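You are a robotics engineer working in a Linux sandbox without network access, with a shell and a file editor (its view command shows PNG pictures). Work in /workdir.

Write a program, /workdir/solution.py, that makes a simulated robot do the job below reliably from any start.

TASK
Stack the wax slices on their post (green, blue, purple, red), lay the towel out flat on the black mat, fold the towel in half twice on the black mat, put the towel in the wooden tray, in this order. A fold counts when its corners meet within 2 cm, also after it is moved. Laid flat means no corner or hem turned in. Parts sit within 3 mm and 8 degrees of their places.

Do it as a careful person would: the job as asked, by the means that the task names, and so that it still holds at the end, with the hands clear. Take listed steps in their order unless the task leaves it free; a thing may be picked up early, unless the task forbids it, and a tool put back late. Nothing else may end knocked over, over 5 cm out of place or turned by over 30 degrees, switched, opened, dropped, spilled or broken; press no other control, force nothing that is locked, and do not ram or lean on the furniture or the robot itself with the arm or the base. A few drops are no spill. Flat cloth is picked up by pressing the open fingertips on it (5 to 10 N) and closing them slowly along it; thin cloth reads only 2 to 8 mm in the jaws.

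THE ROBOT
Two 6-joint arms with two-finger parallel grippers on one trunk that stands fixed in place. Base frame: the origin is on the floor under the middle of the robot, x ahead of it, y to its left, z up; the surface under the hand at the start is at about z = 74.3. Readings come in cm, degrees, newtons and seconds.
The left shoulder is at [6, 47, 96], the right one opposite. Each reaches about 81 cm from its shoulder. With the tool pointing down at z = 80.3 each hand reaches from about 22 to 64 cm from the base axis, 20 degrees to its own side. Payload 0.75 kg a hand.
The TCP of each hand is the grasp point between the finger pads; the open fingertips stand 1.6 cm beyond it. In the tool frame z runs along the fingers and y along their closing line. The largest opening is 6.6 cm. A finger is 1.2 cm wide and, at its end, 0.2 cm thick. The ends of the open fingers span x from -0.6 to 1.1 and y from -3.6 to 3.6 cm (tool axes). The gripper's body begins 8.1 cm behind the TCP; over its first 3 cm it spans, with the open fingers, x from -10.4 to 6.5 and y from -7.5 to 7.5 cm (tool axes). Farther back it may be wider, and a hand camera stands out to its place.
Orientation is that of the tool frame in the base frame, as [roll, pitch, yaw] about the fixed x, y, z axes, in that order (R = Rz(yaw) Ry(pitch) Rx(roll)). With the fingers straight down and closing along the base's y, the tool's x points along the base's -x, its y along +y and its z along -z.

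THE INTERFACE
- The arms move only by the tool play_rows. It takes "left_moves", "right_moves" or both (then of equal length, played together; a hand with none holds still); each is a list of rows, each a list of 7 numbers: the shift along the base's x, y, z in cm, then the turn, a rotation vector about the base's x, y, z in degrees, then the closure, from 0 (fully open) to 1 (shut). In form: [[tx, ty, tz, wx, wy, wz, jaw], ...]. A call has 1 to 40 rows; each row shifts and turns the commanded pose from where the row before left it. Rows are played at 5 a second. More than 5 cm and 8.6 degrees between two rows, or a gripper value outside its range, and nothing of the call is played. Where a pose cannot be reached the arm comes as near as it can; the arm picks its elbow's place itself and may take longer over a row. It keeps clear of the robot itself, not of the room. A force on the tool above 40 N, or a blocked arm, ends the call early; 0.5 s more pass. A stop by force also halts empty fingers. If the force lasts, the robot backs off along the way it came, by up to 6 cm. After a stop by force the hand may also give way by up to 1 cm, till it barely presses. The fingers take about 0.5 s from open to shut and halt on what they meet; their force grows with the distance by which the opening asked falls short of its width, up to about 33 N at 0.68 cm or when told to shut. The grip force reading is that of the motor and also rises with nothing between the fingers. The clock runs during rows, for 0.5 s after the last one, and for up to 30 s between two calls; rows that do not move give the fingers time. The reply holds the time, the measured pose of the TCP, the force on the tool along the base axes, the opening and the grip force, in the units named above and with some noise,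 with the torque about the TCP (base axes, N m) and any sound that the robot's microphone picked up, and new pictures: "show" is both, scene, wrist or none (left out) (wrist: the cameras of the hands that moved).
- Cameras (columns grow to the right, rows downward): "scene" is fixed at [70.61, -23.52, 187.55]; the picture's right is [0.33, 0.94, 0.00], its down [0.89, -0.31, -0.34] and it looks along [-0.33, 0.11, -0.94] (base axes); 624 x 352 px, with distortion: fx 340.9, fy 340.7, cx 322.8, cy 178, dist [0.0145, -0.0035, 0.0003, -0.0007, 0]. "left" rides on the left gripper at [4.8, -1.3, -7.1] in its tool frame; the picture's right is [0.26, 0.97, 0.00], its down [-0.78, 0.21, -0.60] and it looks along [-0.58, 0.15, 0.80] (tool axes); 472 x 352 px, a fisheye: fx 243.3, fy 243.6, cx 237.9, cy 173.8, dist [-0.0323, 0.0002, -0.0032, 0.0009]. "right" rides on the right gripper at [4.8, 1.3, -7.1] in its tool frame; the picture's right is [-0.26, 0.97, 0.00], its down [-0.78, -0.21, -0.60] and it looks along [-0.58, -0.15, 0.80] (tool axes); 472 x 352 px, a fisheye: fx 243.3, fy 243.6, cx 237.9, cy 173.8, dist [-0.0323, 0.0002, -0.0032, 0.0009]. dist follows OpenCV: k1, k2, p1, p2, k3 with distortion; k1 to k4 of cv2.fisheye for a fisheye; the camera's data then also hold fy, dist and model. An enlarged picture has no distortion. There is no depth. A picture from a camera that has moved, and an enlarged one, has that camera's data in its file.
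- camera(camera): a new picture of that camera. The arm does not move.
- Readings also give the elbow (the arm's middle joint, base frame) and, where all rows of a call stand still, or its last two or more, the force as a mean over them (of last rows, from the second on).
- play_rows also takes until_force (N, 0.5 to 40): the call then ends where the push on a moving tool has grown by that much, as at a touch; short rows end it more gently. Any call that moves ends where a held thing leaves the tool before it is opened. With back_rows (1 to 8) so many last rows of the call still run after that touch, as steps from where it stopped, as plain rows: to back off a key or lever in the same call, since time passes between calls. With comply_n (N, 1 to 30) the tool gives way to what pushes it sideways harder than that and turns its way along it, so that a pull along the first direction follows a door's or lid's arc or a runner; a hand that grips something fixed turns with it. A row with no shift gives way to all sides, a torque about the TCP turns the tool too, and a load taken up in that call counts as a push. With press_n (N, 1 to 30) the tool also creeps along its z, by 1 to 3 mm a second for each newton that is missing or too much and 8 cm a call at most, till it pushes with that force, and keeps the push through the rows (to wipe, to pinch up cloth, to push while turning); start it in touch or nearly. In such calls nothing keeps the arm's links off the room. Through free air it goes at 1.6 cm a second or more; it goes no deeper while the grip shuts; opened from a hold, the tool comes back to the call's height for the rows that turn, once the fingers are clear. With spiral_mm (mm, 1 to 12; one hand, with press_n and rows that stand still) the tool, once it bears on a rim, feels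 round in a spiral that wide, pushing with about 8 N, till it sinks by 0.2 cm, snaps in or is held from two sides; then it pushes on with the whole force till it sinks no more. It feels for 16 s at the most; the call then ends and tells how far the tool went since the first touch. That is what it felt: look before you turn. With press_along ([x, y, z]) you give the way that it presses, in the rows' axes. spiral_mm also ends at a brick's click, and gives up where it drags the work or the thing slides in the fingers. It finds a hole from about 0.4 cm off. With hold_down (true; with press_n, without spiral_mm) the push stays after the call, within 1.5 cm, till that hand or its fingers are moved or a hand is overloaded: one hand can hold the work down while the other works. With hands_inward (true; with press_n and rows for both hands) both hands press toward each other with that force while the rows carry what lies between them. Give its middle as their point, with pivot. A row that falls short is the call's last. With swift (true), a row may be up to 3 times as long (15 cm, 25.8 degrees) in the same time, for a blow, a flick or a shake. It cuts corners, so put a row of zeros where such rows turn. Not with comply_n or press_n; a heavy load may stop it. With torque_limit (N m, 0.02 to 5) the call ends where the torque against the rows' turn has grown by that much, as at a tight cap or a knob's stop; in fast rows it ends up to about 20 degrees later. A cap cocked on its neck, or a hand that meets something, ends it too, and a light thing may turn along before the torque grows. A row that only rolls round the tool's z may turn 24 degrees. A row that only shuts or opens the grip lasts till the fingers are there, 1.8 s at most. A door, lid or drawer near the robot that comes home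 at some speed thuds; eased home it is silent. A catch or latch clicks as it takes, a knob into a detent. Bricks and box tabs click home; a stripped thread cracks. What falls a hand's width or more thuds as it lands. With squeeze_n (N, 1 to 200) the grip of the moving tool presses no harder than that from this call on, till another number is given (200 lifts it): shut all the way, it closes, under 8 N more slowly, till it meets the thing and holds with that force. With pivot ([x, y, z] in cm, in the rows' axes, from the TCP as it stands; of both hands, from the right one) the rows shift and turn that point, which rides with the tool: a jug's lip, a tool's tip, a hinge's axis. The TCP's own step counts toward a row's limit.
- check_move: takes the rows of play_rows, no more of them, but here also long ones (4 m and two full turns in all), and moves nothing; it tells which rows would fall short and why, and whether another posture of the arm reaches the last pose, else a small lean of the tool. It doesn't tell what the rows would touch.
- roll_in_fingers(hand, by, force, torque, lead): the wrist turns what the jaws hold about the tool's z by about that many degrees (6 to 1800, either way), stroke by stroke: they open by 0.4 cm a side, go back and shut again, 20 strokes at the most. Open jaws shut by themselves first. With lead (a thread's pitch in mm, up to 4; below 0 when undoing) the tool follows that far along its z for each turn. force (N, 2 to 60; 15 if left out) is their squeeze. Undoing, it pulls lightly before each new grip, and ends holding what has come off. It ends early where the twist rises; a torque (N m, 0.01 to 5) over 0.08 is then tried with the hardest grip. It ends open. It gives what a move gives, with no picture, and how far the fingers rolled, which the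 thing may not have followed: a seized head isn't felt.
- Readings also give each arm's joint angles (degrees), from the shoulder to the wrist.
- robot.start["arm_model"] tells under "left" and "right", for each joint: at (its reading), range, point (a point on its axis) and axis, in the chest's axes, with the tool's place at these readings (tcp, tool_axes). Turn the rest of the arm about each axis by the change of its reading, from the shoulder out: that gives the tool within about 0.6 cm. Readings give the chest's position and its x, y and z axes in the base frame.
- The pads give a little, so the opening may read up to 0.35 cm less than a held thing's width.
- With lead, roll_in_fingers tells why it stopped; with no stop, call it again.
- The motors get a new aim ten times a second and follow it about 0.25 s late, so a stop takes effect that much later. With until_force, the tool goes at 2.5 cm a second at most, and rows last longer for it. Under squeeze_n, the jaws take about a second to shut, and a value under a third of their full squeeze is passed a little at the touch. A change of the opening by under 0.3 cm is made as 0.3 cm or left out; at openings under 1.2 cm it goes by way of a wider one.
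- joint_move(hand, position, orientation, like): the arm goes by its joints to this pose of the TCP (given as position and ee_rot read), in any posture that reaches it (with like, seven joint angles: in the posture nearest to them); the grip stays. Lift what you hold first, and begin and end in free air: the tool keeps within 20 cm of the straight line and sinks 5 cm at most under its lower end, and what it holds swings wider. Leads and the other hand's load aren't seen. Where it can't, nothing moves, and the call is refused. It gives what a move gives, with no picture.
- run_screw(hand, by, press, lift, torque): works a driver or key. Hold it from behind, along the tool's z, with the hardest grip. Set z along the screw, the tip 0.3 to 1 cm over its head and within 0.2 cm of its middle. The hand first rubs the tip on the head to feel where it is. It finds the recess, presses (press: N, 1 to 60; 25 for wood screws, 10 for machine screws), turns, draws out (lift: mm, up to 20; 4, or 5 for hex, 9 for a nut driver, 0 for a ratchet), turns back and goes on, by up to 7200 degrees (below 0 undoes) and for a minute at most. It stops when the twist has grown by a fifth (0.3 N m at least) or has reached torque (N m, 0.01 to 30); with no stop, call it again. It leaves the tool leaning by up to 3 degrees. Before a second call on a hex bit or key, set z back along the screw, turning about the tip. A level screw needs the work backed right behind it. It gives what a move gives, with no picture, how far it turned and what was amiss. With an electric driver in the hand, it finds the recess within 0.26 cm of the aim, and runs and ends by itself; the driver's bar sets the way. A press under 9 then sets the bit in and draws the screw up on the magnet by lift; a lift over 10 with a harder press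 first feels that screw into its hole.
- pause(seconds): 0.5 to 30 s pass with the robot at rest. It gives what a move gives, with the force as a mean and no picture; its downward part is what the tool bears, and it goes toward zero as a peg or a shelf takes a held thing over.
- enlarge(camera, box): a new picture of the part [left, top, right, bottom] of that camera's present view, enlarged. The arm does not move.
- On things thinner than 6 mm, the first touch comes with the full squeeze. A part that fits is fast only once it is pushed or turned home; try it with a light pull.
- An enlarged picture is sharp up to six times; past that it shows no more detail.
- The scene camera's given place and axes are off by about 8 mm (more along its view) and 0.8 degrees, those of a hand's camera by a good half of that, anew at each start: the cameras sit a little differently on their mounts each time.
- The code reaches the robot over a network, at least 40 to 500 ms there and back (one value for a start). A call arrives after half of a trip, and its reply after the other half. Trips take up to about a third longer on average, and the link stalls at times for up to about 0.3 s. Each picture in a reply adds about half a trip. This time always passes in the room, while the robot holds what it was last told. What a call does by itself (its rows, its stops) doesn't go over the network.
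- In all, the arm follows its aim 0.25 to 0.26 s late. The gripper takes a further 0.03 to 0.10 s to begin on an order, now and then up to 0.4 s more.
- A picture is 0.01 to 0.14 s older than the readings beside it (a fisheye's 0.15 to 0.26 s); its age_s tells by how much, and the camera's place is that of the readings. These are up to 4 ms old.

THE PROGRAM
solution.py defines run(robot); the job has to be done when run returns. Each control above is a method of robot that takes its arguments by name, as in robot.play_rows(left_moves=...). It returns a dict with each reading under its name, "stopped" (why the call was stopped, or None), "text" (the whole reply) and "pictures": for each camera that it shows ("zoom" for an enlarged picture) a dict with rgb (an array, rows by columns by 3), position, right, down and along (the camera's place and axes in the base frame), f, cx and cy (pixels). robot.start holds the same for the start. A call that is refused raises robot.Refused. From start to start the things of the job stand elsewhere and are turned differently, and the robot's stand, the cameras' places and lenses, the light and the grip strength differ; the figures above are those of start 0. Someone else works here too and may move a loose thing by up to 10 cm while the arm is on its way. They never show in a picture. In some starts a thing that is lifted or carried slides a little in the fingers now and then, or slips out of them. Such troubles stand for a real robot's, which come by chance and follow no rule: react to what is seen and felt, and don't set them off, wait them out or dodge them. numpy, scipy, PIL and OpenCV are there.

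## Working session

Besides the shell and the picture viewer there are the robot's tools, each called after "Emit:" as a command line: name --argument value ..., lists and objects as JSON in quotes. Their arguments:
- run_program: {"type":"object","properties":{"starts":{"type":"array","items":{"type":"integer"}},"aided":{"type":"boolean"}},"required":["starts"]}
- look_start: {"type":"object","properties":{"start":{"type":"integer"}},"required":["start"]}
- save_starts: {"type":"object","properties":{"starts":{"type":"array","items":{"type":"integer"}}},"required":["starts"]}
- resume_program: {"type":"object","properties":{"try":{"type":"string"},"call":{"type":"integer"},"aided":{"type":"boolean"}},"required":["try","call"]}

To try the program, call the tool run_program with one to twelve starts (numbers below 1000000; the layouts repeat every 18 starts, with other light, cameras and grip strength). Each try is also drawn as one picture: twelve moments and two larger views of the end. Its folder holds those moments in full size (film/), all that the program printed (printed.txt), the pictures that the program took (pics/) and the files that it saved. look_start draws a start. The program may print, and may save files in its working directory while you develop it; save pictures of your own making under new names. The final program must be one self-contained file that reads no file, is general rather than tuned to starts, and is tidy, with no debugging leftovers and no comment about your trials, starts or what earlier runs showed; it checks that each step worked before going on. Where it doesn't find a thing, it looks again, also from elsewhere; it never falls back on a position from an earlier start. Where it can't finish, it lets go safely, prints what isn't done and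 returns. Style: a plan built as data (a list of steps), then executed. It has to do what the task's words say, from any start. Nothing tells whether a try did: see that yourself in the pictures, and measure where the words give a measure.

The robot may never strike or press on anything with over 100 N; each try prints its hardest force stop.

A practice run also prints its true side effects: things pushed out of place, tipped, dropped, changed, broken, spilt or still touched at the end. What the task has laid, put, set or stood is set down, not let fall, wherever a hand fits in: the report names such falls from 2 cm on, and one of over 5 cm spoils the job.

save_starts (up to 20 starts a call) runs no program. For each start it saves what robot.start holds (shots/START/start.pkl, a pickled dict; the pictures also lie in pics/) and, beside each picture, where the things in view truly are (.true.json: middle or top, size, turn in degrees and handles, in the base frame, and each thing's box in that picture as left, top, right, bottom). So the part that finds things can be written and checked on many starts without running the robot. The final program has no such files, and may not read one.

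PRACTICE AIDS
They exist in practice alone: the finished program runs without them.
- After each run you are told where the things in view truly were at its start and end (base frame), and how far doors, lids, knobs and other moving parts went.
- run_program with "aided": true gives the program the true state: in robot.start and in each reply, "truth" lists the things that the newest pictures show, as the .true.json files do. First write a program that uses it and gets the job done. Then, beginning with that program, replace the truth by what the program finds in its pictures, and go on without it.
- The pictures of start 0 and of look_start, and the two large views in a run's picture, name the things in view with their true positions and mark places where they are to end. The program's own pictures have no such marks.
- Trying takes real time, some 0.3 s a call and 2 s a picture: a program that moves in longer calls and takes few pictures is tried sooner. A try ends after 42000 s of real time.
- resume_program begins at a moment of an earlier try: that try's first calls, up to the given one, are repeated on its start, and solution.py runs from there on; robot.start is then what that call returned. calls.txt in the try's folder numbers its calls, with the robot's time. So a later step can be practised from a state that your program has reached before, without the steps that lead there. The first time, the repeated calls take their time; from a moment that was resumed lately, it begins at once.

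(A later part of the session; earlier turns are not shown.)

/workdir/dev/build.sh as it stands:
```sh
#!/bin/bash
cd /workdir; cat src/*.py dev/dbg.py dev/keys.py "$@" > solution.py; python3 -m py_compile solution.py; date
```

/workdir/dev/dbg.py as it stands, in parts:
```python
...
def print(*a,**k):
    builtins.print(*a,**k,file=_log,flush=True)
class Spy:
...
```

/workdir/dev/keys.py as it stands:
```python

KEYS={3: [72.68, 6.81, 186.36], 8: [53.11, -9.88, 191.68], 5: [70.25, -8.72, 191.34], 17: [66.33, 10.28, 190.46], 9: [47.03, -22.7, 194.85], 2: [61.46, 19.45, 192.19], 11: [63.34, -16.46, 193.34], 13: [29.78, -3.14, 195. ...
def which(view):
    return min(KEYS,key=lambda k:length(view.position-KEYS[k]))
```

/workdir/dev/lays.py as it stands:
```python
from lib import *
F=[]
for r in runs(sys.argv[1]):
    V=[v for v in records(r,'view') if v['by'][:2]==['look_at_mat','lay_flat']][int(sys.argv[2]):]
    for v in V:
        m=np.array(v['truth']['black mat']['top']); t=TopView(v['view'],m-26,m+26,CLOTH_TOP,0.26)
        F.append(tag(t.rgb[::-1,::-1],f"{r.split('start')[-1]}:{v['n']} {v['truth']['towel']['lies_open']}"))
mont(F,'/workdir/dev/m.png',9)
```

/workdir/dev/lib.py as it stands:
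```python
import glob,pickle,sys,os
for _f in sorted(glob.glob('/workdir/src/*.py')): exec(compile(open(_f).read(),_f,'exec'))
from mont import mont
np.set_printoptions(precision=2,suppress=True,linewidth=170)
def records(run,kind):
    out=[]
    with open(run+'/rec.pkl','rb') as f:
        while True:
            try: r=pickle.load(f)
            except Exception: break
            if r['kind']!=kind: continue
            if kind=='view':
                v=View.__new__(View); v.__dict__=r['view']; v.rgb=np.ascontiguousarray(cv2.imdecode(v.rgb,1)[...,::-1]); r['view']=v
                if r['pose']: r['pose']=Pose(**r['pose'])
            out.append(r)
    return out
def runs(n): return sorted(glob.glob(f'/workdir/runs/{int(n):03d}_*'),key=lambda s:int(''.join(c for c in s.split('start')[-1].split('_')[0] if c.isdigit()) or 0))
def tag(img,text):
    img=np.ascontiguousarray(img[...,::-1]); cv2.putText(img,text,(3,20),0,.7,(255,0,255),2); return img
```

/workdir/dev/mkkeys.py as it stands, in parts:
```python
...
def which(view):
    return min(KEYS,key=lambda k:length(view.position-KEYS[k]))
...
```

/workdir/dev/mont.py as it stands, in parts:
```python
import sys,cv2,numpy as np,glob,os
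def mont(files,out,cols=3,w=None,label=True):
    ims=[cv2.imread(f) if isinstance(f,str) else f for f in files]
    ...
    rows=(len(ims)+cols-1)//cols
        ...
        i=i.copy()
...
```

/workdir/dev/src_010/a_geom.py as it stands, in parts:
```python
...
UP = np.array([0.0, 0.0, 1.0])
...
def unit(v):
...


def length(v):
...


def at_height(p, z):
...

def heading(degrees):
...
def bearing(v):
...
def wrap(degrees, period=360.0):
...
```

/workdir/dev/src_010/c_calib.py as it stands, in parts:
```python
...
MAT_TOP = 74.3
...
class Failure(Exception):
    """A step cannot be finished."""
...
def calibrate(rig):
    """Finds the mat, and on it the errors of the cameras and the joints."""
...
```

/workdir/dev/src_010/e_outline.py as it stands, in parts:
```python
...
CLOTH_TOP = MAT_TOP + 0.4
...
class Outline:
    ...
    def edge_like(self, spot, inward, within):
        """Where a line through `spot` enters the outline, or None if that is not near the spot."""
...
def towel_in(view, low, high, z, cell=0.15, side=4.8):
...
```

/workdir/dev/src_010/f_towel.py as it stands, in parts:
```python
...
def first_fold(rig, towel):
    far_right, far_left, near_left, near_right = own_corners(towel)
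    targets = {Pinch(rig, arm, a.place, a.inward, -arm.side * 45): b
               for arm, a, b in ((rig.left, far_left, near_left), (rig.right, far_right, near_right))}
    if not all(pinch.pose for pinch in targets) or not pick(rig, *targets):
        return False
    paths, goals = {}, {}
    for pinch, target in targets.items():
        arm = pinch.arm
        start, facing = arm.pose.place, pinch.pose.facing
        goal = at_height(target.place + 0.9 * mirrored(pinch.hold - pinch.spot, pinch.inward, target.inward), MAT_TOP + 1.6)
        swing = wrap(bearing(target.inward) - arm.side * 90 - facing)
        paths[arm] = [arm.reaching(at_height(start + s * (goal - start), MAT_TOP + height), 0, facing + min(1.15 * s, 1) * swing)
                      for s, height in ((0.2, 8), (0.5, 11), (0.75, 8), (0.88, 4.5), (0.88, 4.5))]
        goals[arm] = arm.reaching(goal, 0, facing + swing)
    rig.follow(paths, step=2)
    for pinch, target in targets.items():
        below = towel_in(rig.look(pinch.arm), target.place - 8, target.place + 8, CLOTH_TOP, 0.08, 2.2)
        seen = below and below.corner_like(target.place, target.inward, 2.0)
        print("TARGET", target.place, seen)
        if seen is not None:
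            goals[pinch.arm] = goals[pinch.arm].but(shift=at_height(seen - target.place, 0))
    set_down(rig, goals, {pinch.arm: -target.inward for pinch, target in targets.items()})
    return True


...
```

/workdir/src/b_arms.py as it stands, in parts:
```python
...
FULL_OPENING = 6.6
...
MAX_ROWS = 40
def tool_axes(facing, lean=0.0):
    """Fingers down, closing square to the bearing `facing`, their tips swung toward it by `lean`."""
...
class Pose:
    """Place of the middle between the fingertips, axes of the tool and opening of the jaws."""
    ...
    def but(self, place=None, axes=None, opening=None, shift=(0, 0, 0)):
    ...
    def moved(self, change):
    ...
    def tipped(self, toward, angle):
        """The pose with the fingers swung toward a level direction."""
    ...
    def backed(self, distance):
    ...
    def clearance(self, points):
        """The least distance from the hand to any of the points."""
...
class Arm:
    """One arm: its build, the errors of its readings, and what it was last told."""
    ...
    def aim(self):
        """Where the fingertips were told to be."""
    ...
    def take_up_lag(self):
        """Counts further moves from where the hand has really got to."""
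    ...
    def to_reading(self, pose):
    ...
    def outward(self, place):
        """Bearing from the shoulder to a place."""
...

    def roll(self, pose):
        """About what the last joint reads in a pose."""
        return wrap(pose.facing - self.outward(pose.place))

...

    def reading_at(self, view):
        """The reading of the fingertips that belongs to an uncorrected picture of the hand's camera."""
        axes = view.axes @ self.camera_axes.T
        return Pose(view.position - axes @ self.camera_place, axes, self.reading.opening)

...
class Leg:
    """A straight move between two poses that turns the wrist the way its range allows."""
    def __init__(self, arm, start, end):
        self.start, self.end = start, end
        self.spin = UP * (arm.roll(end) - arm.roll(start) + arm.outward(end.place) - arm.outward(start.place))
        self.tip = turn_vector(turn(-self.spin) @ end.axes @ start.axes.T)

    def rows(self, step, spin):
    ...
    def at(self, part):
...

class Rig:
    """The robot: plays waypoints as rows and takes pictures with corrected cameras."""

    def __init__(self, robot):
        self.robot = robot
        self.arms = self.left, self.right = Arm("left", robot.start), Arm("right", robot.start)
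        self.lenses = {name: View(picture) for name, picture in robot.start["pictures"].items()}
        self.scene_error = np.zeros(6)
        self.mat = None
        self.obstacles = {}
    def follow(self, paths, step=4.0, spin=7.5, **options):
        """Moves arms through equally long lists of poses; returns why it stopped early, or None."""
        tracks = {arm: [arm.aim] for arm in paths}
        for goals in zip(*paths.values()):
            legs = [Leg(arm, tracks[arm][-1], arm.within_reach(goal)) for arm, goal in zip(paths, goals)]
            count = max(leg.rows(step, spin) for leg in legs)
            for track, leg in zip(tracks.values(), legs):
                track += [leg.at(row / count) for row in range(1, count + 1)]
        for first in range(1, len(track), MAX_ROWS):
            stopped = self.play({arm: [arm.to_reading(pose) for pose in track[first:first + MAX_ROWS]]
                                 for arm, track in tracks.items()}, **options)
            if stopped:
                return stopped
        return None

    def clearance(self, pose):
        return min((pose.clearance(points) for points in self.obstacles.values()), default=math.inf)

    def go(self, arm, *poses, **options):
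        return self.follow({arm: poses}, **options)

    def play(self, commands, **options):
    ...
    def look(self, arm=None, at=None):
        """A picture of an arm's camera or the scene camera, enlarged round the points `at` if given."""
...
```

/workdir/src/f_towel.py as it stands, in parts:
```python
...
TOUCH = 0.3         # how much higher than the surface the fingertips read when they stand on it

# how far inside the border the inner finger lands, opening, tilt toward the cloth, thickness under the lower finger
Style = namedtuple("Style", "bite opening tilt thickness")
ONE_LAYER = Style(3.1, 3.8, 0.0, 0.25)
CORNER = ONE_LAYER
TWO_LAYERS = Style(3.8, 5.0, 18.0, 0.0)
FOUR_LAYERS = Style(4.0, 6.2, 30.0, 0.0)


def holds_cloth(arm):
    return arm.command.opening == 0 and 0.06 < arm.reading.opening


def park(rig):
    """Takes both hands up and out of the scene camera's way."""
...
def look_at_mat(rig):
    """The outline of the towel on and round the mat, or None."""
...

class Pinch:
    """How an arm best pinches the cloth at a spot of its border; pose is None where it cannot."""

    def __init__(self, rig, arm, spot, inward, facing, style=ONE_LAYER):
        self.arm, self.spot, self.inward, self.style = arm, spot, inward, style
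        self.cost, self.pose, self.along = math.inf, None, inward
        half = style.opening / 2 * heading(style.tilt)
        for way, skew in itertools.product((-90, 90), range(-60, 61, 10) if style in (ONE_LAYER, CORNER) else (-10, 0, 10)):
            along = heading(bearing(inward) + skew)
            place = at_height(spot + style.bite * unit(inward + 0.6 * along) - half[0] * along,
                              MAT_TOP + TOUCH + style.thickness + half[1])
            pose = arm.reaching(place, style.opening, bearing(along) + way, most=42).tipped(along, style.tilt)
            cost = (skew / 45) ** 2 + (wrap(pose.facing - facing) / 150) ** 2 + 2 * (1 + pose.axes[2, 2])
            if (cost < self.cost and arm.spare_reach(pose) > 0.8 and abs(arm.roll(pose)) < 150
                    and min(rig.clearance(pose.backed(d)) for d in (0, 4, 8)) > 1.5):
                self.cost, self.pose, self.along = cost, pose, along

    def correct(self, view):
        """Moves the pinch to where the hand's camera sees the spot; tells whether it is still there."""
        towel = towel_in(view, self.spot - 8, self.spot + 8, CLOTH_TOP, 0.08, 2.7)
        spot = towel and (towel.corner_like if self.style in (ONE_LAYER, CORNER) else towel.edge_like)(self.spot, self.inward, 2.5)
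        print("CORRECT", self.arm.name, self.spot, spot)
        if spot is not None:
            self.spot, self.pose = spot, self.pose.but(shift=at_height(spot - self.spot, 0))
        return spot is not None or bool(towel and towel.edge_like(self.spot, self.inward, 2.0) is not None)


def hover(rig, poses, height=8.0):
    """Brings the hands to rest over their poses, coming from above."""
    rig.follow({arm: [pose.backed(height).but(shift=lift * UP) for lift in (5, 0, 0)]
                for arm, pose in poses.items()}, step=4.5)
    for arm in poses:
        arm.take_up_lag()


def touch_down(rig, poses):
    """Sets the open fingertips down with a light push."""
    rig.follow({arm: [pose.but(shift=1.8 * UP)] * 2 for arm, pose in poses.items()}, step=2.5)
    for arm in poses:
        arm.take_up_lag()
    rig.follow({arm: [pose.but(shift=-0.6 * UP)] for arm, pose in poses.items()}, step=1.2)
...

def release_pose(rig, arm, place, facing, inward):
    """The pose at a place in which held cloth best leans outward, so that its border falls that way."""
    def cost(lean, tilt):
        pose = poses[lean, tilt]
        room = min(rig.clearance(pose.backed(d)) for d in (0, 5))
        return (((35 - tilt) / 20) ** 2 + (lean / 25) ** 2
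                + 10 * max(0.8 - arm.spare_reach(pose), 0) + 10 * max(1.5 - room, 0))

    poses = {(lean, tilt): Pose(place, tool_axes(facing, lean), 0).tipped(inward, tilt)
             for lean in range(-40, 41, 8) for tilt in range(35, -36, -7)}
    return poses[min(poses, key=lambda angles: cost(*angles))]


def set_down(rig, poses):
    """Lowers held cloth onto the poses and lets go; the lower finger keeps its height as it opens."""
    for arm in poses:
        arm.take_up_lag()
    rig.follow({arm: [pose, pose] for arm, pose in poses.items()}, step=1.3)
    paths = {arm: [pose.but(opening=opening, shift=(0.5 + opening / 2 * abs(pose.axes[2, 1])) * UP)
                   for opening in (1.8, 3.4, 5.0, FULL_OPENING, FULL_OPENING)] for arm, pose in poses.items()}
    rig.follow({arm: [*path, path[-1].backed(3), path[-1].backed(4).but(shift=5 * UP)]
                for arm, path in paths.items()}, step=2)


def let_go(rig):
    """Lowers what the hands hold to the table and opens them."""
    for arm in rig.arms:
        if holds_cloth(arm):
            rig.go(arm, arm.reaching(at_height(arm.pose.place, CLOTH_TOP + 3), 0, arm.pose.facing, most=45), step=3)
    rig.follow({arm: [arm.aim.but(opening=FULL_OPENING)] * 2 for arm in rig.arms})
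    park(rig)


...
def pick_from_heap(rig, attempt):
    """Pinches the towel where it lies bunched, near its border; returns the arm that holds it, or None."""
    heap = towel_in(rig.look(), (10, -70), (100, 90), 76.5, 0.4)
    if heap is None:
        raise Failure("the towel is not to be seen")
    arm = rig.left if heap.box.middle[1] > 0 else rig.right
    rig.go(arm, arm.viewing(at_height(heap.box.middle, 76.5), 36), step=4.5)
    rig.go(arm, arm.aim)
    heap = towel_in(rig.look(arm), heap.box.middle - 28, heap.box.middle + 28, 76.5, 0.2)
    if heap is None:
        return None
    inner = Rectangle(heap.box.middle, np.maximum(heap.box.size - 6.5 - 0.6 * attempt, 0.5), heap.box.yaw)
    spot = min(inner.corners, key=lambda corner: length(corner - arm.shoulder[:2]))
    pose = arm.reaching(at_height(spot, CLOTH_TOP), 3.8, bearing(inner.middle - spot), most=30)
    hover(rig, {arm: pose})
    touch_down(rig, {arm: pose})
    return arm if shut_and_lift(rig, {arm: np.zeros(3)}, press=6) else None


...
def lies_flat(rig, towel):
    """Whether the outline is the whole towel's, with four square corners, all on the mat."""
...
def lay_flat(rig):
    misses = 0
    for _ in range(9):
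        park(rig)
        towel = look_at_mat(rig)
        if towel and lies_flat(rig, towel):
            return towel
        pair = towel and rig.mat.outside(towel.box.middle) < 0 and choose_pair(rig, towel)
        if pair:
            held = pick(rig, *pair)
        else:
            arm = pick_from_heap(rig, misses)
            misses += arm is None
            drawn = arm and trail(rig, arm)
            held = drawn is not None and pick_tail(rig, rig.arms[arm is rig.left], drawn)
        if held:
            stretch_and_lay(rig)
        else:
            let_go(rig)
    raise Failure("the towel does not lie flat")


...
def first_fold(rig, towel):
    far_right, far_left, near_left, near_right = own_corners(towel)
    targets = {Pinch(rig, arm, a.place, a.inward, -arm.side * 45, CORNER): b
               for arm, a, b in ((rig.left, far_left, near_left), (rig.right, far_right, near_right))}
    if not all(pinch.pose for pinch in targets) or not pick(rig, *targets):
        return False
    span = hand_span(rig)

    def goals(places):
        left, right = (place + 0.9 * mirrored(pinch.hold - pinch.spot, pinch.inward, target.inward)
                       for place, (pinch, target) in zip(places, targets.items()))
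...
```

```bash
cd /workdir; cp -r src dev/src_011; python3 - <<'E'
import re
p='src/b_arms.py'; s=open(p).read()
old=s[s.index('    def roll(self, pose):'):s.index('    def reading_at(self, view):')]
new='''    def swing(self, pose):
        """How far the hand is turned about the vertical against the arm."""
        return wrap(pose.facing - self.outward(pose.place))

    def wrist(self, pose):
        return pose.tcp - self.tool * pose.axes[:, 2]

    def elbow(self, wrist):
        reach = wrist - self.shoulder
        spread = (self.upper ** 2 + reach @ reach - self.fore ** 2) / (2 * self.upper * length(reach))
        rise = math.asin(unit(reach)[2]) + math.acos(min(spread, 1))
        return self.shoulder + self.upper * (math.cos(rise) * unit(at_height(reach, 0)) + math.sin(rise) * UP)

    def spare_reach(self, pose):
        """How much farther from the shoulder the wrist could go at its height."""
        reach = self.wrist(pose) - self.shoulder
        lowest = math.radians(10)
        if reach[2] > (self.upper + self.fore) * math.sin(lowest):
            limit = math.sqrt(max((self.upper + self.fore) ** 2 - reach[2] ** 2, 0))
        else:
            drop = self.upper * math.sin(lowest) - reach[2]
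            limit = self.upper * math.cos(lowest) + math.sqrt(max(self.fore ** 2 - drop ** 2, 0))
        return limit - length(reach[:2])

    def strain(self, pose, spare=1.0):
        """Zero for an easy pose; grows toward a stretched arm, a straight wrist and the last joint's ends."""
        pose = pose.moved(-self.jacobian(pose) @ self.joint_errors)
        wrist, (_, closing, along) = self.wrist(pose), pose.axes.T
        forearm = unit(wrist - self.elbow(wrist))
        hinge = np.cross(forearm, along)
        bend = bearing([forearm @ along, length(hinge)])
        droop = math.degrees(math.asin(np.clip(hinge @ unit(np.cross(UP, forearm)), -1, 1)))
        roll = self.swing(pose) + wrap(bearing([hinge @ closing, np.cross(closing, hinge) @ along]) - self.swing(pose))
        return (max(spare - self.spare_reach(pose), 0) + max(17 - bend, 4 - droop, 0) / 4
                + max(abs(roll) - 160, abs(self.swing(pose)) - 160, 0) / 8)

    def reaching(self, place, opening, facing=None, lean=0.0, most=90.0, spare=2.5):
        """The pose at a place whose lean is the nearest to `lean` that the arm takes with ease."""
        facing = self.outward(place) if facing is None else facing
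        leans = sorted(np.arange(0, max(most, lean) + 1, 2.0), key=lambda angle: abs(angle - lean))
        return self.easiest((Pose(place, tool_axes(facing, angle), opening) for angle in leans), spare)

    def within_reach(self, pose):
        """The pose, tipped from or toward the shoulder as far as it takes to reach it."""
        out = heading(self.outward(pose.place))
        return self.easiest((pose.tipped(out, angle) for angle in sorted(range(-40, 41, 2), key=abs)), 0.5)

    def easiest(self, poses, spare):
        """The first of the poses that is no strain, else the one that is the least."""
        strains = {}
        for pose in poses:
            strains[pose] = self.strain(pose, spare)
            if strains[pose] == 0:
                break
        return min(strains, key=strains.get)

    def viewing(self, point, distance, swing=0.0, lean=0):
        """A pose in which the hand's camera has a point at that distance in the free part of its picture."""
        sight = self.camera_place + distance * unit([-0.22, 0, 1])
        turns = (tool_axes(self.outward(point) + swing, angle)
                 for angle in sorted(range(0, 70, 2), key=lambda angle: abs(angle - lean)))
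        return self.easiest((Pose(point - axes @ sight, axes, FULL_OPENING) for axes in turns), 3.0)

    def jacobian(self, pose):
        """Shift (cm) and turn (degrees) of the fingertips for one degree of each joint."""
        wrist = self.wrist(pose)
        elbow = self.elbow(wrist)
        across, forearm, along = unit(np.cross(UP, wrist - self.shoulder)), unit(wrist - elbow), pose.axes[:, 2]
        axes = np.array([UP, across, across, forearm, unit(np.cross(forearm, along) + 0.05 * across), along])
        points = np.array([self.shoulder, self.shoulder, elbow, wrist, wrist, wrist])
        return np.vstack([np.radians(np.cross(axes, pose.place - points)).T, axes.T])

'''
s=s.replace(old,new).replace('arm.roll(','arm.swing(')
open(p,'w').write(s)
p='src/f_towel.py'; s=open(p).read()
s=s.replace("if (cost < self.cost and arm.spare_reach(pose) > 0.8 and abs(arm.roll(pose)) < 150\n","if (cost < self.cost and arm.strain(pose) == 0\n")
s=s.replace("+ 10 * max(0.8 - arm.spare_reach(pose), 0) + 10","+ 10 * arm.strain(pose) + 10")
open(p,'w').write(s)
E
cd dev; python3 - <<'E'
from lib import *
import time
# check the wrist angles against readings
for r in runs(11)[:4]:
    st=pickle.load(open(f"../shots/{r.split('start')[-1]}/start.pkl",'rb')); A={a:Arm(a,st) for a in ('left','right')}; E=[]
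    for m in records(r,'move'):
        s=A[m['arm']]; pose=Pose(**m['read'])
        wrist, (_, closing, along) = s.wrist(pose), pose.axes.T
        forearm = unit(wrist - s.elbow(wrist)); hinge = np.cross(forearm, along); bend = bearing([forearm @ along, length(hinge)])
        roll = s.swing(pose) + wrap(bearing([hinge @ closing, np.cross(closing, hinge) @ along]) - s.swing(pose))
        if m['q'][5]>15: E.append([bend-m['q'][5],roll*s.side-m['q'][6]])
    print(np.abs(E).max(0),np.std(E,0))
t=time.time(); [s.strain(pose) for _ in range(100)]; print(time.time()-t)
E
```

```text
[0.2  0.31] [0.06 0.08]
[0.21 0.22] [0.06 0.07]
[0.22 0.24] [0.06 0.07]
[0.17 0.33] [0.06 0.08]
0.016951560974121094
```

```bash
cd /workdir; python3 - <<'E'
p='src/f_towel.py'; s=open(p).read()
old=s[s.index('def release_pose('):s.index('def set_down(')]
new='''def release_pose(rig, arm, place, facing, inward, best_tilt=28):
    """The pose at a place in which held cloth best leans outward, so that its border falls that way."""
    def drawback(angles):
        swing, lean, tilt = angles
        return (swing / 25) ** 2 + (lean / 25) ** 2 + ((best_tilt - tilt) / 20) ** 2

    choices = itertools.product((-24, -12, 0, 12, 24), range(-40, 41, 8), range(best_tilt, -36, -7))
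    poses = (Pose(place, tool_axes(facing + swing, lean), 0).tipped(inward, tilt)
             for swing, lean, tilt in sorted(choices, key=drawback))
    return rig.easiest(arm, poses)


'''
s=s.replace(old,new).replace("CORNER = ONE_LAYER\n","").replace("style in (ONE_LAYER, CORNER)","style.corner").replace(", -arm.side * 45, CORNER)",", -arm.side * 45)")
s=s.replace('"bite opening tilt thickness")','"corner bite opening tilt thickness")').replace("Style(3.1,","Style(True, 3.1,").replace("Style(3.8,","Style(False, 3.8,").replace("Style(4.0,","Style(False, 4.0,")
s=s.replace('''    for _ in range(9):
        park(rig)
        towel = look_at_mat(rig)
        if towel and lies_flat(rig, towel):
            return towel
''','''    for round_ in itertools.count():
        park(rig)
        towel = look_at_mat(rig)
        if towel and lies_flat(rig, towel):
            return towel
        if round_ == 12:
            raise Failure("the towel does not lie flat")
''').replace('''            let_go(rig)
    raise Failure("the towel does not lie flat")
''','''            let_go(rig)
''')
open(p,'w').write(s)
p='src/b_arms.py'; s=open(p).read()
s=s.replace('''    def go(self, arm, *poses, **options):''','''    def easiest(self, arm, poses):
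        """The first of the poses that is no strain and has room, else the one that comes nearest to that."""
        flaws = {}
        for pose in poses:
            flaws[pose] = arm.strain(pose) + max(1.5 - min(self.clearance(pose.backed(d)) for d in (0, 5)), 0)
            if flaws[pose] == 0:
                break
        return min(flaws, key=flaws.get)

    def go(self, arm, *poses, **options):''')
open(p,'w').write(s)
E
cd dev; python3 sum.py 11 10,8,16; python3 lays.py 11 2
```

```text
8 | mat 25.0 #28l:0.35/10>0.31 #37r:0.23/33>0.23 T42 #51l:0.31/33>0.27 #51r:0.0/25>0.0 #63l:0.27/33>0.27 #63r:0.0/25>0.0 #75l:0.27/33>0.27 #75r:0.0/26>0.0 #87l:0.27/33>0.27 #87r:0.0/26>0.0 #99l:0.27/33>0.27 #99r:0.35/7>0.35 T34 | STEP first_fold REACH#108 REACH#108 #113l:0.23/33>0.23 #113r:0.23/33>0.23 REACH#118 REACH#118 REACH#119 REACH#119 | STEP lab
10 | mat 0.0 #28l:0.29/29>0.25 #37r:0.31/29>0.31 T41 #51l:0.27/29>0.27 #51r:0.47/29>0.45 T32 #65l:0.0/22>0.0 #65r:0.31/29>0.31 #77l:0.0/20>0.0 #77r:0.27/29>0.27 #89l:0.4/29>0.36 #89r:0.38/29>0.38 T32 #103l:0.0/22>0.0 #103r:0.29/30>0.31 #115l:0.0/23>0.0 #115r:0.29/29>0.29 #127l:0.0/23>0.0 #127r:0.29/29>0.29 #139l:0.0/22>0.0 #139r:0.27/29>0.27
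16 | mat 25.0 #28l:0.27/34>0.26 #37r:0.0/26>0.0 #45r:0.31/33>0.29 T41 #59l:0.24/33>0.24 #59r:0.48/33>0.44 T32 #73l:0.24/33>0.24 #73r:0.29/33>0.29 T33 | STEP first_fold #87l:0.0/24>0.0 #87r:0.29/33>0.27 #98l:0.58/4>0.56 #98r:0.26/33>0.26 REACH#103 REACH#103 REACH#104 REACH#104 | STEP lab
```

View /workdir/dev/m.png

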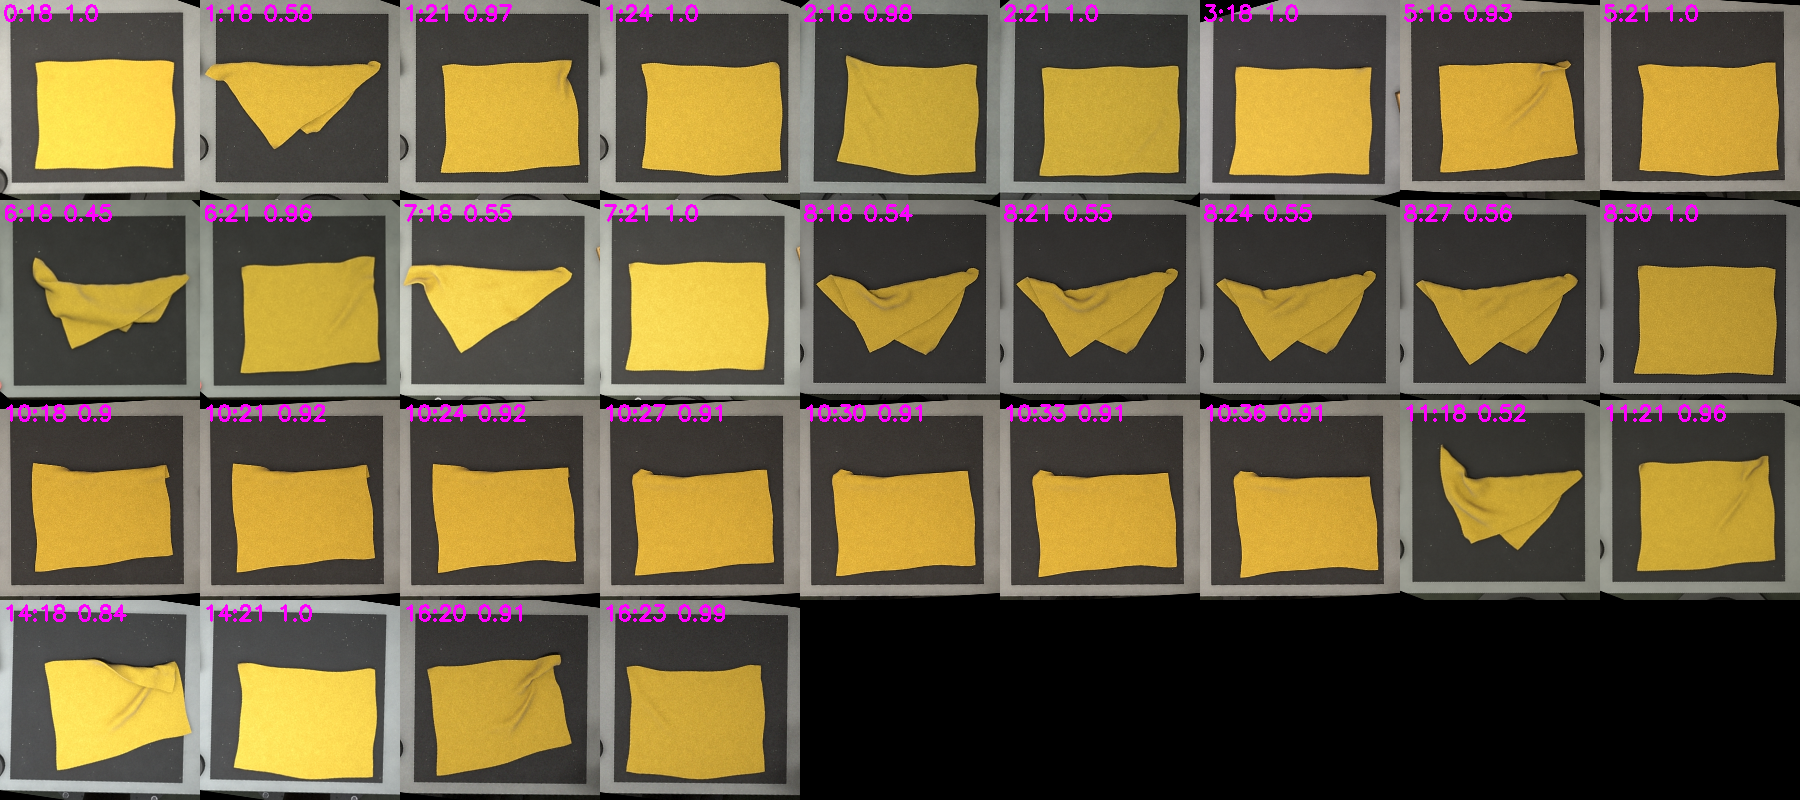

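```bash
cd /workdir/dev; python3 - <<'E'
from lib import *
import re
for b in (10,11):
  for r in runs(b):
    L=open(r+'/log.txt').read().split('STEP lab')[0].split('STEP second')[0].split('\n')
    for i,l in enumerate(L):
        if 'press_n' in l and ' op 0.0 ' in l:
            a=l.split()[3]; prev=[x for x in L[:i] if re.match(r'  #\d+ t=\S+ rt=\d+ '+a,x)][-1]
            cor=[x for x in L[:i] if x.startswith('CORRECT '+a)][-1:]
            print(b,r.split('start')[-1],l.split()[0],cor,re.search(r'at .*? F \[.*?\]',prev)[0],'->',re.search(r'at \[.*?\]',l)[0])
E
```

```text
10 2 #54 ['CORRECT right [ 62.62 -21.39] [ 63.73 -20.38]'] at [ 63.12 -19.43  75.24] f=45 l=15 err [ 0.24  0.1   1.    0.21 -0.55  0.25] F [-11.3  -5.7   8.4] -> at [ 63.24 -19.42  74.82]
10 2 #100 ['CORRECT left [63.44 14.19] [64.78 13.49]'] at [64.26 12.69 75.  ] f=-42 l=28 err [ 0.3   0.09  0.74  0.06 -0.32  0.12] F [-15.1  10.1  10.2] -> at [64.04 11.72 75.08]
10 9 #54 ['CORRECT left [54.06 16.72] [54.09 16.56]'] at [53.87 15.46 74.88] f=-177 l=0 err [ 0.05  0.1   0.64 -0.28 -0.3  -0.37] F [-2.   1.6  8. ] -> at [53.96 14.55 74.73]
10 9 #83 ['CORRECT left [29.82 11.23] [29.89 11.26]'] at [30.48 10.16 74.75] f=-112 l=0 err [0.02 0.22 0.5  0.1  0.12 0.01] F [-6.1 10.4 16.3] -> at [30.75  9.66 74.79]
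10 13 #88 ['CORRECT left [34.16 14.58] [33.54 14.01]'] at [34.1  12.88 75.16] f=-139 l=0 err [ 0.05 -0.02  0.91 -0.16 -0.22 -0.22] F [-3.1  6.3 17.5] -> at [34.1  12.56 74.99]
10 16 #37 ['CORRECT right [ 30.59 -20.99] [ 31.35 -21.87]'] at [ 31.98 -20.56  75.13] f=-36 l=1 err [-0.08  0.34  0.87  0.42 -0.31  0.67] F [-6.5 -3.1 20.2] -> at [ 32.13 -20.59  75.13]
10 16 #62 ['CORRECT right [ 50.74 -32.38] [ 50.22 -31.98]'] at [ 50.82 -30.78  75.09] f=-200 l=1 err [ 0.18  0.07  0.85  0.29 -0.63  0.03] F [-7.7 -3.6 16. ] -> at [ 50.7  -30.34  75.02]
11 6 #51 ['CORRECT right [ 54.48 -27.97] [ 54.46 -27.63]'] at [ 54.   -26.43  75.21] f=37 l=0 err [-0.02  0.06  0.96 -0.15 -0.13  0.33] F [-5.4 -4.  15.3] -> at [ 53.64 -25.57  75.34]
11 7 #51 ['CORRECT right [ 54.97 -29.03] [ 54.93 -29.49]'] at [ 54.52 -28.17  75.17] f=-196 l=0 err [-0.06  0.04  0.91  0.07 -0.09 -0.01] F [-12.   -5.1  15.3] -> at [ 54.57 -27.59  75.1 ]
11 8 #51 ['CORRECT right [ 56.2  -20.57] [ 56.51 -20.67]'] at [ 55.83 -19.51  75.32] f=49 l=0 err [ 0.01  0.14  1.08  0.21 -0.43  0.09] F [-7.8 -4.2 14. ] -> at [ 55.02 -18.31  75.41]
11 8 #63 ['CORRECT right [ 56.34 -20.09] [ 56.3 -20.5]'] at [ 55.61 -19.43  75.27] f=50 l=2 err [-0.    0.04  1.01  0.04  0.13  0.25] F [-12.8  -8.3  14.8] -> at [ 54.85 -18.29  75.36]
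11 8 #75 ['CORRECT right [ 56.12 -19.89] [ 55.89 -20.42]'] at [ 55.28 -19.21  75.27] f=49 l=1 err [ 0.06  0.18  1.02  0.31 -0.4   0.37] F [-10.9  -6.6  14.1] -> at [ 54.46 -18.21  75.33]
11 8 #87 ['CORRECT right [ 55.21 -19.58] [ 55.34 -19.82]'] at [ 54.73 -18.69  75.25] f=47 l=0 err [ 0.03  0.08  1.    0.27 -0.26  0.18] F [-8.2 -5.8 14. ] -> at [ 53.93 -17.7   75.32]
11 10 #65 ['CORRECT left [29.56  6.82] [30.78  7.52]'] at [31.27  6.75 74.65] f=-124 l=1 err [-0.28  0.19  0.4   0.62  0.43 -0.18] F [-8.4 11.3 14.6] -> at [31.99  6.22 74.63]
11 10 #77 ['CORRECT left [29.33  6.34] [30.77  7.01]'] at [31.59  6.1  74.71] f=-131 l=0 err [-0.08 -0.12  0.46 -0.29 -0.09 -0.03] F [-1.2 -0.4  6.9] -> at [32.    6.05 74.62]
11 10 #103 ['CORRECT left [28.63  6.89] [29.85  7.56]'] at [30.63  6.7  74.62] f=-127 l=0 err [ 0.05  0.12  0.38  0.13 -0.07  0.02] F [-2.6  7.4 10.8] -> at [30.82  6.32 74.63]
11 10 #115 ['CORRECT left [28.48  6.58] [29.9   7.23]'] at [30.64  6.38 74.71] f=-135 l=0 err [-0.11 -0.    0.45 -0.17 -0.11 -0.11] F [-1.4  0.1  5.9] -> at [30.96  6.17 74.61]
11 10 #127 ['CORRECT left [28.24  5.95] [29.56  6.58]'] at [30.14  5.81 74.67] f=-134 l=0 err [-0.29  0.05  0.43  0.11 -0.12 -0.35] F [-2.7  3.5  8.7] -> at [30.78  5.32 74.62]
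11 10 #139 ['CORRECT left [28.01  5.48] [29.4   6.13]'] at [30.29  5.08 74.68] f=-133 l=0 err [ 0.   -0.24  0.43 -0.29 -0.08 -0.25] F [-1.7  2.   9.9] -> at [30.78  4.87 74.61]
11 11 #51 ['CORRECT left [72.05 17.03] [72.75 15.46]'] at [72.01 14.79 75.57] f=-34 l=52 err [ 0.68 -0.38  1.31 -1.57 -1.37  0.62] F [ 7.  -1.7  5.2] -> at [71.65 13.94 75.46]
11 16 #37 ['CORRECT right [ 31.53 -20.84] [ 31.31 -20.68]'] at [ 32.17 -19.65  75.14] f=-37 l=0 err [ 0.14  0.07  0.89  0.37 -0.16  0.13] F [-3.8 -4.9 21.9] -> at [ 32.26 -19.41  75.23]
11 16 #87 ['CORRECT left [56.98  3.53] [56.86  1.26]'] at [56.41 -0.01 76.3 ] f=-44 l=41 err [ 0.32 -0.45  1.32 -1.05 -0.66  0.24] F [ 2.1  0.7 10. ] -> at [56.51 -0.34 75.45]
```

```bash
cd /workdir; python3 - <<'E'
p='src/f_towel.py'; s=open(p).read()
old=s[s.index('# how far inside the border'):s.index('def holds_cloth')]
new='''# how far inside the border the inner finger lands, opening, tilt toward the cloth, push (N),
# and how far the hand slides inward for each centimetre that a finger closes
Style = namedtuple("Style", "bite opening tilt press slide")
ONE_LAYER = (Style(3.1, 4.0, 0, 5, 0.6), Style(3.8, 5.4, 6, 7, 0.6), Style(4.4, 6.4, 15, 6, 1.0))
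TWO_LAYERS = (Style(3.8, 5.0, 18, 4, 1.0),)
FOUR_LAYERS = (Style(4.0, 6.2, 30, 4, 1.0),)


'''
s=s.replace(old,new)
old=s[s.index('class Pinch:'):s.index('def release_pose(')]
new='''class Pinch:
    """A pinch of the cloth at a spot of its border; pose is None where the arm cannot make it."""

    def __init__(self, rig, arm, spot, inward, facing, styles=ONE_LAYER, at_corner=True):
        self.rig, self.arm, self.spot, self.inward, self.facing = rig, arm, spot, inward, facing
        self.styles, self.at_corner = styles, at_corner
        self.plan(styles[0])

    def plan(self, style):
        """Chooses the pose, best one that closes straight inward and faces as wished."""
        self.style, self.cost, self.pose = style, math.inf, None
        half = style.opening / 2 * heading(style.tilt)
        for skew, way in itertools.product(sorted(range(-60, 61, 10), key=abs)[:13 if self.at_corner else 3], (-90, 90)):
            along = heading(bearing(self.inward) + skew)
            cost = (skew / 45) ** 2 + (wrap(bearing(along) + way - self.facing) / 150) ** 2
            if cost >= self.cost:
                continue
            place = at_height(self.spot + style.bite * unit(self.inward + 0.6 * along) - half[0] * along,
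                              MAT_TOP + TOUCH + max(half[1], 0.25))
            poses = (Pose(place, tool_axes(bearing(along) + way, lean), style.opening).tipped(along, style.tilt)
                     for lean in sorted(range(-20, 43, 2), key=abs))
            pose = self.arm.easiest(poses, 2.5)
            cost += 2 * (1 + pose.axes[2, 2])
            if (cost < self.cost and self.arm.strain(pose) == 0
                    and min(self.rig.clearance(pose.backed(d)) for d in (0, 4, 8)) > 1.5):
                self.cost, self.pose, self.along = cost, pose, along

    def correct(self, view):
        """Moves the pinch to where the hand's camera sees the spot; tells whether it is still there."""
        towel = towel_in(view, self.spot - 8, self.spot + 8, CLOTH_TOP, 0.08, 2.7)
        spot = towel and (towel.corner_like if self.at_corner else towel.edge_like)(self.spot, self.inward, 2.5)
        print("CORRECT", self.arm.name, self.spot, spot)
        if spot is not None:
            self.spot, self.pose = spot, self.pose.but(shift=at_height(spot - self.spot, 0))
        return spot is not None or bool(towel and towel.edge_like(self.spot, self.inward, 2.0) is not None)


def hover(rig, poses, height=8.0):
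    """Brings the hands to rest over their poses, coming from above."""
    rig.follow({arm: [pose.backed(height).but(shift=lift * UP) for lift in (5, 0, 0)]
                for arm, pose in poses.items()}, step=4.5)
    for arm in poses:
        arm.take_up_lag()


def touch_down(rig, poses):
    """Sets the open fingertips down lightly."""
    rig.follow({arm: [pose.but(shift=1.8 * UP)] * 2 for arm, pose in poses.items()}, step=2.5)
    for arm in poses:
        arm.take_up_lag()
    rig.follow({arm: [pose.but(shift=-0.3 * UP)] for arm, pose in poses.items()}, step=1.2)


def closing(pose, slide):
    """Poses that shut the jaws slowly; the lower finger keeps its height and the hand slides as given."""
    openings = [pose.opening] * 2 + [*np.linspace(pose.opening, 1.3, 7)[1:], 0, 0, 0]
    way = at_height(slide, -abs(pose.axes[2, 1]))
    return [pose.but(opening=opening, shift=(pose.opening - opening) / 2 * way) for opening in openings]


def shut_and_lift(rig, slides, press):
    """Shuts the fingers on the cloth and lifts it a little; returns where the hands shut."""
    rig.follow({arm: closing(arm.aim, slide) for arm, slide in slides.items()},
               press_n=press, press_along=[0, 0, -1], squeeze_n=30)
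    places = {arm: arm.pose.place[:2] for arm in slides}
    rig.follow({arm: [arm.aim.but(shift=4.5 * UP)] for arm in slides}, step=1.5)
    for arm in slides:
        arm.take_up_lag()
    return places


def pick(rig, *pinches):
    """Makes the pinches, in their next style where one misses; tells whether all hold."""
    for attempt, style in enumerate(pinches[0].styles):
        for pinch in pinches:
            pinch.plan(style)
        if not all(pinch.pose for pinch in pinches):
            return False
        hover(rig, {pinch.arm: pinch.pose for pinch in pinches})
        if not all(pinch.correct(rig.look(pinch.arm)) for pinch in pinches):
            return False
        touch_down(rig, {pinch.arm: pinch.pose for pinch in pinches})
        for pinch in pinches:
            pinch.hold = pinch.arm.pose.place[:2] + style.opening / 2 * heading(style.tilt)[0] * pinch.along
        places = shut_and_lift(rig, {pinch.arm: style.slide * heading(style.tilt)[0] * pinch.along for pinch in pinches}, style.press)
        for pinch in pinches:
            print("HOLD", attempt, pinch.arm.name, pinch.hold - pinch.spot, places[pinch.arm] - pinch.spot, pinch.arm.reading.opening)
        pinches = [pinch for pinch in pinches if not holds_cloth(pinch.arm)]
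        if not pinches:
            return True
    return False


'''
s=s.replace(old,new).replace("{arm: np.zeros(3)}, press=6) else None","{arm: np.zeros(2)}, 6) and holds_cloth(arm) else None")
open(p,'w').write(s)
E
cat > dev/e9.py <<'E'
def stacks():
    c=np.array(TRUTH['towel']['own_corners']); return c
def inspect(rig,spots):
    for swing,lean,d in ((-28,20,30),(28,20,30)):
        rig.follow({a:[a.viewing(at_height(p,75.3),d,swing,lean)]*3 for a,p in spots.items()},step=4.5)
        for a,p in spots.items(): rig.look(a,at=[at_height(p[:2]+[i,j],z) for i in (-6,6) for j in (-6,6) for z in (74.3,77)])
VARIANTS=[ # where, Style(bite opening tilt press slide), pre
 ('c',Style(3.5,4.6,10,6,.7),0),('c',Style(4.4,5.8,14,8,1.0),0),('e',Style(2.8,4.0,12,8,1.0),0),('e',Style(4.5,6.3,28,2,1.3),0),
 ('p',Style(1.5,6.6,0,8,0),0),('e',Style(1.5,4.0,48,1,1.0),3.0),('e',Style(5.3,6.6,10,8,0.8),0)]
def trial(rig,arm,v,top,bottom,staged):
    where,style,pre=VARIANTS[v]
    i=rig.arms.index(arm); c=stacks()
    way=unit((c[bottom[1-i]]-c[bottom[i]])[:2]); side=heading(bearing(way)+arm.side*90)
    B=np.array([way,side]).T
    off=lambda c,j:(c[top[j]]-c[bottom[j]])[:2]@B
    outer=c[bottom[i],:2]+np.minimum(off(c,i),0)@B.T
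    if where=='c': pinch=Pinch(rig,arm,outer,unit(way+side),0,[style])
    else: pinch=Pinch(rig,arm,outer+(5 if where=='p' else 6.3)*side,way,0,[style],False)
    if pinch.pose is None: print('TRIAL',v,arm.name,'nopose'); return
    if where=='p': pinch.pose=arm.reaching(at_height(pinch.spot+(style.bite+abs(off(c,i)[0])*.6)*way,75.3),6.6,-arm.side*90)
    hover(rig,{arm:pinch.pose}); pinch.correct(rig.look(arm)); c0=stacks()
    touch_down(rig,{arm:pinch.pose})
    al=at_height(pinch.along,0); p=arm.aim
    path=([p,p,p.but(shift=pre*al)] if pre else [])+closing(p.but(shift=pre*al),style.slide*heading(style.tilt)[0]*pinch.along)
    n0=_n[0]; st=None
    for part in ([path[:-9],path[-9:-6],path[-6:-3],path[-3:]] if staged else [path]):
        st=rig.go(arm,*part,step=.7,squeeze_n=30,press_n=style.press,press_along=[0,0,-1]) or st
        if staged: rig.look(arm,at=[arm.pose.place+[a,b,z] for a in (-4,4) for b in (-4,4) for z in (-1.5,1.5)])
    hold=arm.pose; arm.take_up_lag()
    rig.go(arm,arm.aim.but(shift=5*UP),step=1.5); arm.take_up_lag(); op1=arm.reading.opening
    rig.look(arm); c1=stacks()
    ok=c1[bottom[i],2]>c0[bottom[i],2]+.8 and op1>.3
    set_down(rig,{arm:release_pose(rig,arm,at_height(hold.place-.6*al,MAT_TOP+1.3),pinch.pose.facing,pinch.along,0 if where=='p' else 28)})
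    rig.look(arm); c3=stacks()
    print('TRIAL',v,arm.name[0],int(ok),'op',op1,'bite %.1f'%((hold.place[:2]-pinch.spot)@pinch.inward),'z %.1f'%hold.place[2],'lift',(c1-c0)[[top[i],bottom[i]],2],'here',off(c0,i),off(c3,i)-off(c0,i),'far',off(c3,1-i)-off(c0,1-i),'views',n0+1,_n[0],'STOP' if st else '')
def run(robot):
    robot=Spy(robot); rig=Rig(robot); n=which(rig.lenses['scene'])
    k=[0,1,2,3,5,6,7,8,10,11,14,16].index(n)
    calibrate(rig); print('mat')
    rig.obstacles['post']=np.array([at_height(TRUTH['stepped ring post']['centre'],z) for z in (76,78,80,82,83.5)])
    try: towel=lay_flat(rig)
    except Failure as f: builtins.print(f); return
    c=stacks(); order=np.argsort(c[:,0]); bottom=sorted(order[:2],key=lambda j:-c[j,1]); top=sorted(order[2:],key=lambda j:-c[j,1])
    print('STEP first_fold')
    for _ in range(3):
        if first_fold(rig,towel): break
        let_go(rig); towel=look_at_mat(rig)
    else: return
    park(rig); look_at_mat(rig); c=stacks()
    print('OFFSETS',0,*[c[t]-c[b] for t,b in zip(top,bottom)],'bottom',*c[bottom,:2])
    inspect(rig,{a:c[b] for a,b in zip(rig.arms,bottom)})
    print('STEP lab')
    for j in range(8):
        c=stacks(); i=1-j%2
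        if length((c[top[i]]-c[bottom[i]])[:2])>3: i=1-i
        if length((c[top[i]]-c[bottom[i]])[:2])>3: break
        trial(rig,rig.arms[i],(k*2+j)%7,top,bottom,j<2)
    park(rig); look_at_mat(rig)
E
dev/build.sh dev/e9.py; python3 -W ignore dev/mock.py 0 11 16 2>&1 | tail -20; grep -c . /tmp/mock/log.txt; grep -A8 TARGET /tmp/mock/log.txt | cut -c1-100 | head -40
```

```text
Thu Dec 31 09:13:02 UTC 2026
0 done 9 259.2
REACH 11 3 right [ 61.88 -18.6   87.85] -199 -0.7
11 done 9 259.6
16 done 9 255.8
675
TARGET [28.35 10.55] [28.53 10.52]
  #52 view 13 right [[28.5, -25.0, 74.6], [28.5, -25.0, 74.6], [28.5, 10.6, 74.6], [28.5, 10.6, 74.6
TARGET [ 28.5 -25. ] [ 28.54 -24.92]
  #53 t=112.6 rt=1 l n=5 at [30.5   8.55 75.9 ] f=-135 l=29 err [-0.  0.  0.  0.  0.  0.] F [ 0.3  0
  #53 t=112.6 rt=1 r n=5 at [ 30.51 -21.95  75.9 ] f=-225 l=26 err [ 0.  0. -0.  0. -0.  0.] F [-0.3
  #54 t=115.4 rt=1 l n=10 at [28.79  9.47 86.45] f=-135 l=29 err [-0.  0.  0.  0.  0.  0.] F [ 0.3  
  #54 t=115.4 rt=1 r n=10 at [ 28.75 -22.14  86.17] f=-225 l=26 err [ 0.  0. -0.  0. -0.  0.] F [-0.
  #55 t=121.0 rt=1 l n=24 at [ 28.99  61.   100.02] f=31 l=0 err [-0.  0.  0. -0. -0.  0.] F [ 0.3  
  #55 t=121.0 rt=1 r n=24 at [ 28.99 -42.   100.02] f=12 l=0 err [ 0.  0. -0.  0.  0. -0.] F [-0.3 -
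  #56 view 14 scene [[28.5, -25.0, 74.6], [28.5, -25.0, 74.6], [28.5, 10.6, 74.6], [28.5, 10.6, 74.6
OFFSETS 0 [0. 0. 0.] [0. 0. 0.] bottom [28.5 10.6] [ 28.5 -25. ]
--
TARGET [38.35 15.7 ] [38.53 15.57]
  #52 view 64 right [[38.5, -20.0, 74.6], [38.5, -20.0, 74.6], [38.5, 15.6, 74.6], [38.5, 15.6, 74.6
TARGET [ 38.5 -20. ] [ 38.51 -19.95]
  #53 t=114.4 rt=3 l n=5 at [40.5  13.59 75.9 ] f=-135 l=21 err [-0.  0.  0.  0.  0.  0.] F [-0.8  0
  #53 t=114.4 rt=3 r n=5 at [ 40.36 -16.85  75.9 ] f=-215 l=21 err [-0.  0.  0. -0.  0.  0.] F [-1.5
  #54 t=117.2 rt=3 l n=10 at [39.48 14.61 86.32] f=-135 l=21 err [-0.  0.  0.  0.  0.  0.] F [-0.8  
  #54 t=117.2 rt=3 r n=10 at [ 39.53 -18.03  86.32] f=-215 l=21 err [ 0.  0.  0. -0.  0.  0.] F [-1.
  #55 t=122.8 rt=3 l n=24 at [29.   61.   99.99] f=31 l=0 err [-0. -0.  0. -0. -0.  0.] F [-0.8  0.4
  #55 t=122.8 rt=3 r n=24 at [ 29.   -42.    99.99] f=12 l=0 err [ 0.  0.  0.  0.  0. -0.] F [-1.5 -
  #56 view 65 scene [[38.5, -20.0, 74.6], [38.5, -20.0, 74.6], [38.5, 15.6, 74.6], [38.5, 15.6, 74.6
OFFSETS 0 [0. 0. 0.] [0. 0. 0.] bottom [38.5 15.6] [ 38.5 -20. ]
--
TARGET [28.33  5.05] [28.52  4.94]
  #52 view 115 right [[28.5, -30.6, 74.6], [28.5, -30.6, 74.6], [28.5, 4.9, 74.6], [28.5, 4.9, 74.6]
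TARGET [ 28.5  -30.65] [ 28.52 -30.52]
  #53 t=110.2 rt=4 l n=5 at [30.52  3.   75.9 ] f=-134 l=28 err [ 0.  0.  0. -0.  0.  0.] F [-0.3  0
  #53 t=110.2 rt=4 r n=5 at [ 30.49 -27.55  75.9 ] f=-225 l=16 err [-0.  0. -0.  0.  0.  0.] F [-0.1
  #54 t=113.0 rt=4 l n=10 at [29.17  4.31 86.48] f=-134 l=28 err [ 0.  0.  0. -0.  0.  0.] F [-0.3  
  #54 t=113.0 rt=4 r n=10 at [ 30.21 -28.62  86.04] f=-225 l=16 err [-0.  0. -0.  0.  0.  0.] F [-0.
  #55 t=118.6 rt=4 l n=24 at [ 28.98  61.01 100.02] f=31 l=0 err [ 0.  0.  0.  0. -0.  0.] F [-0.3  
  #55 t=118.6 rt=4 r n=24 at [ 28.98 -41.99 100.02] f=12 l=0 err [ 0.  0. -0.  0. -0. -0.] F [-0.1 -
  #56 view 116 scene [[28.5, -30.6, 74.6], [28.5, -30.6, 74.6], [28.5, 4.9, 74.6], [28.5, 4.9, 74.6]
OFFSETS 0 [0. 0. 0.] [0. 0. 0.] bottom [28.5  4.9] [ 28.5 -30.6]
```

```bash
cd /workdir; python3 - <<'E'
p='src/b_arms.py'; s=open(p).read()
old=s[s.index('        tracks = {arm: [arm.aim] for arm in paths}'):s.index('    def clearance(self, pose):\n        return min(')]
new='''        tracks = cut_into_rows(cut_into_rows(paths, step, spin), 4.7, 8.0)
        for first in range(0, max(map(len, tracks.values())), MAX_ROWS):
            stopped = self.play({arm: [arm.to_reading(pose) for pose in track[first:first + MAX_ROWS]]
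                                 for arm, track in tracks.items()}, **options)
            if stopped:
                return stopped
        return None

'''
s=s.replace(old,new)
s=s.replace('''class Rig:
''','''def cut_into_rows(paths, step, spin):
    """The arms' paths, brought within reach, in steps of at most so many centimetres and degrees."""
    tracks = {arm: [arm.aim] for arm in paths}
    for goals in zip(*paths.values()):
        legs = [Leg(arm, tracks[arm][-1], arm.within_reach(goal)) for arm, goal in zip(paths, goals)]
        count = max(leg.rows(step, spin) for leg in legs)
        for track, leg in zip(tracks.values(), legs):
            track += [leg.at(row / count) for row in range(1, count + 1)]
    return {arm: track[1:] for arm, track in tracks.items()}


class Rig:
''')
open(p,'w').write(s)
E
dev/build.sh dev/e9.py; python3 -W ignore dev/mock.py 0 11 16 2>&1 | tail -20
```

```text
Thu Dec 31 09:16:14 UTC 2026
0 done 9 259.2
11 done 9 259.6
16 done 9 255.8
```

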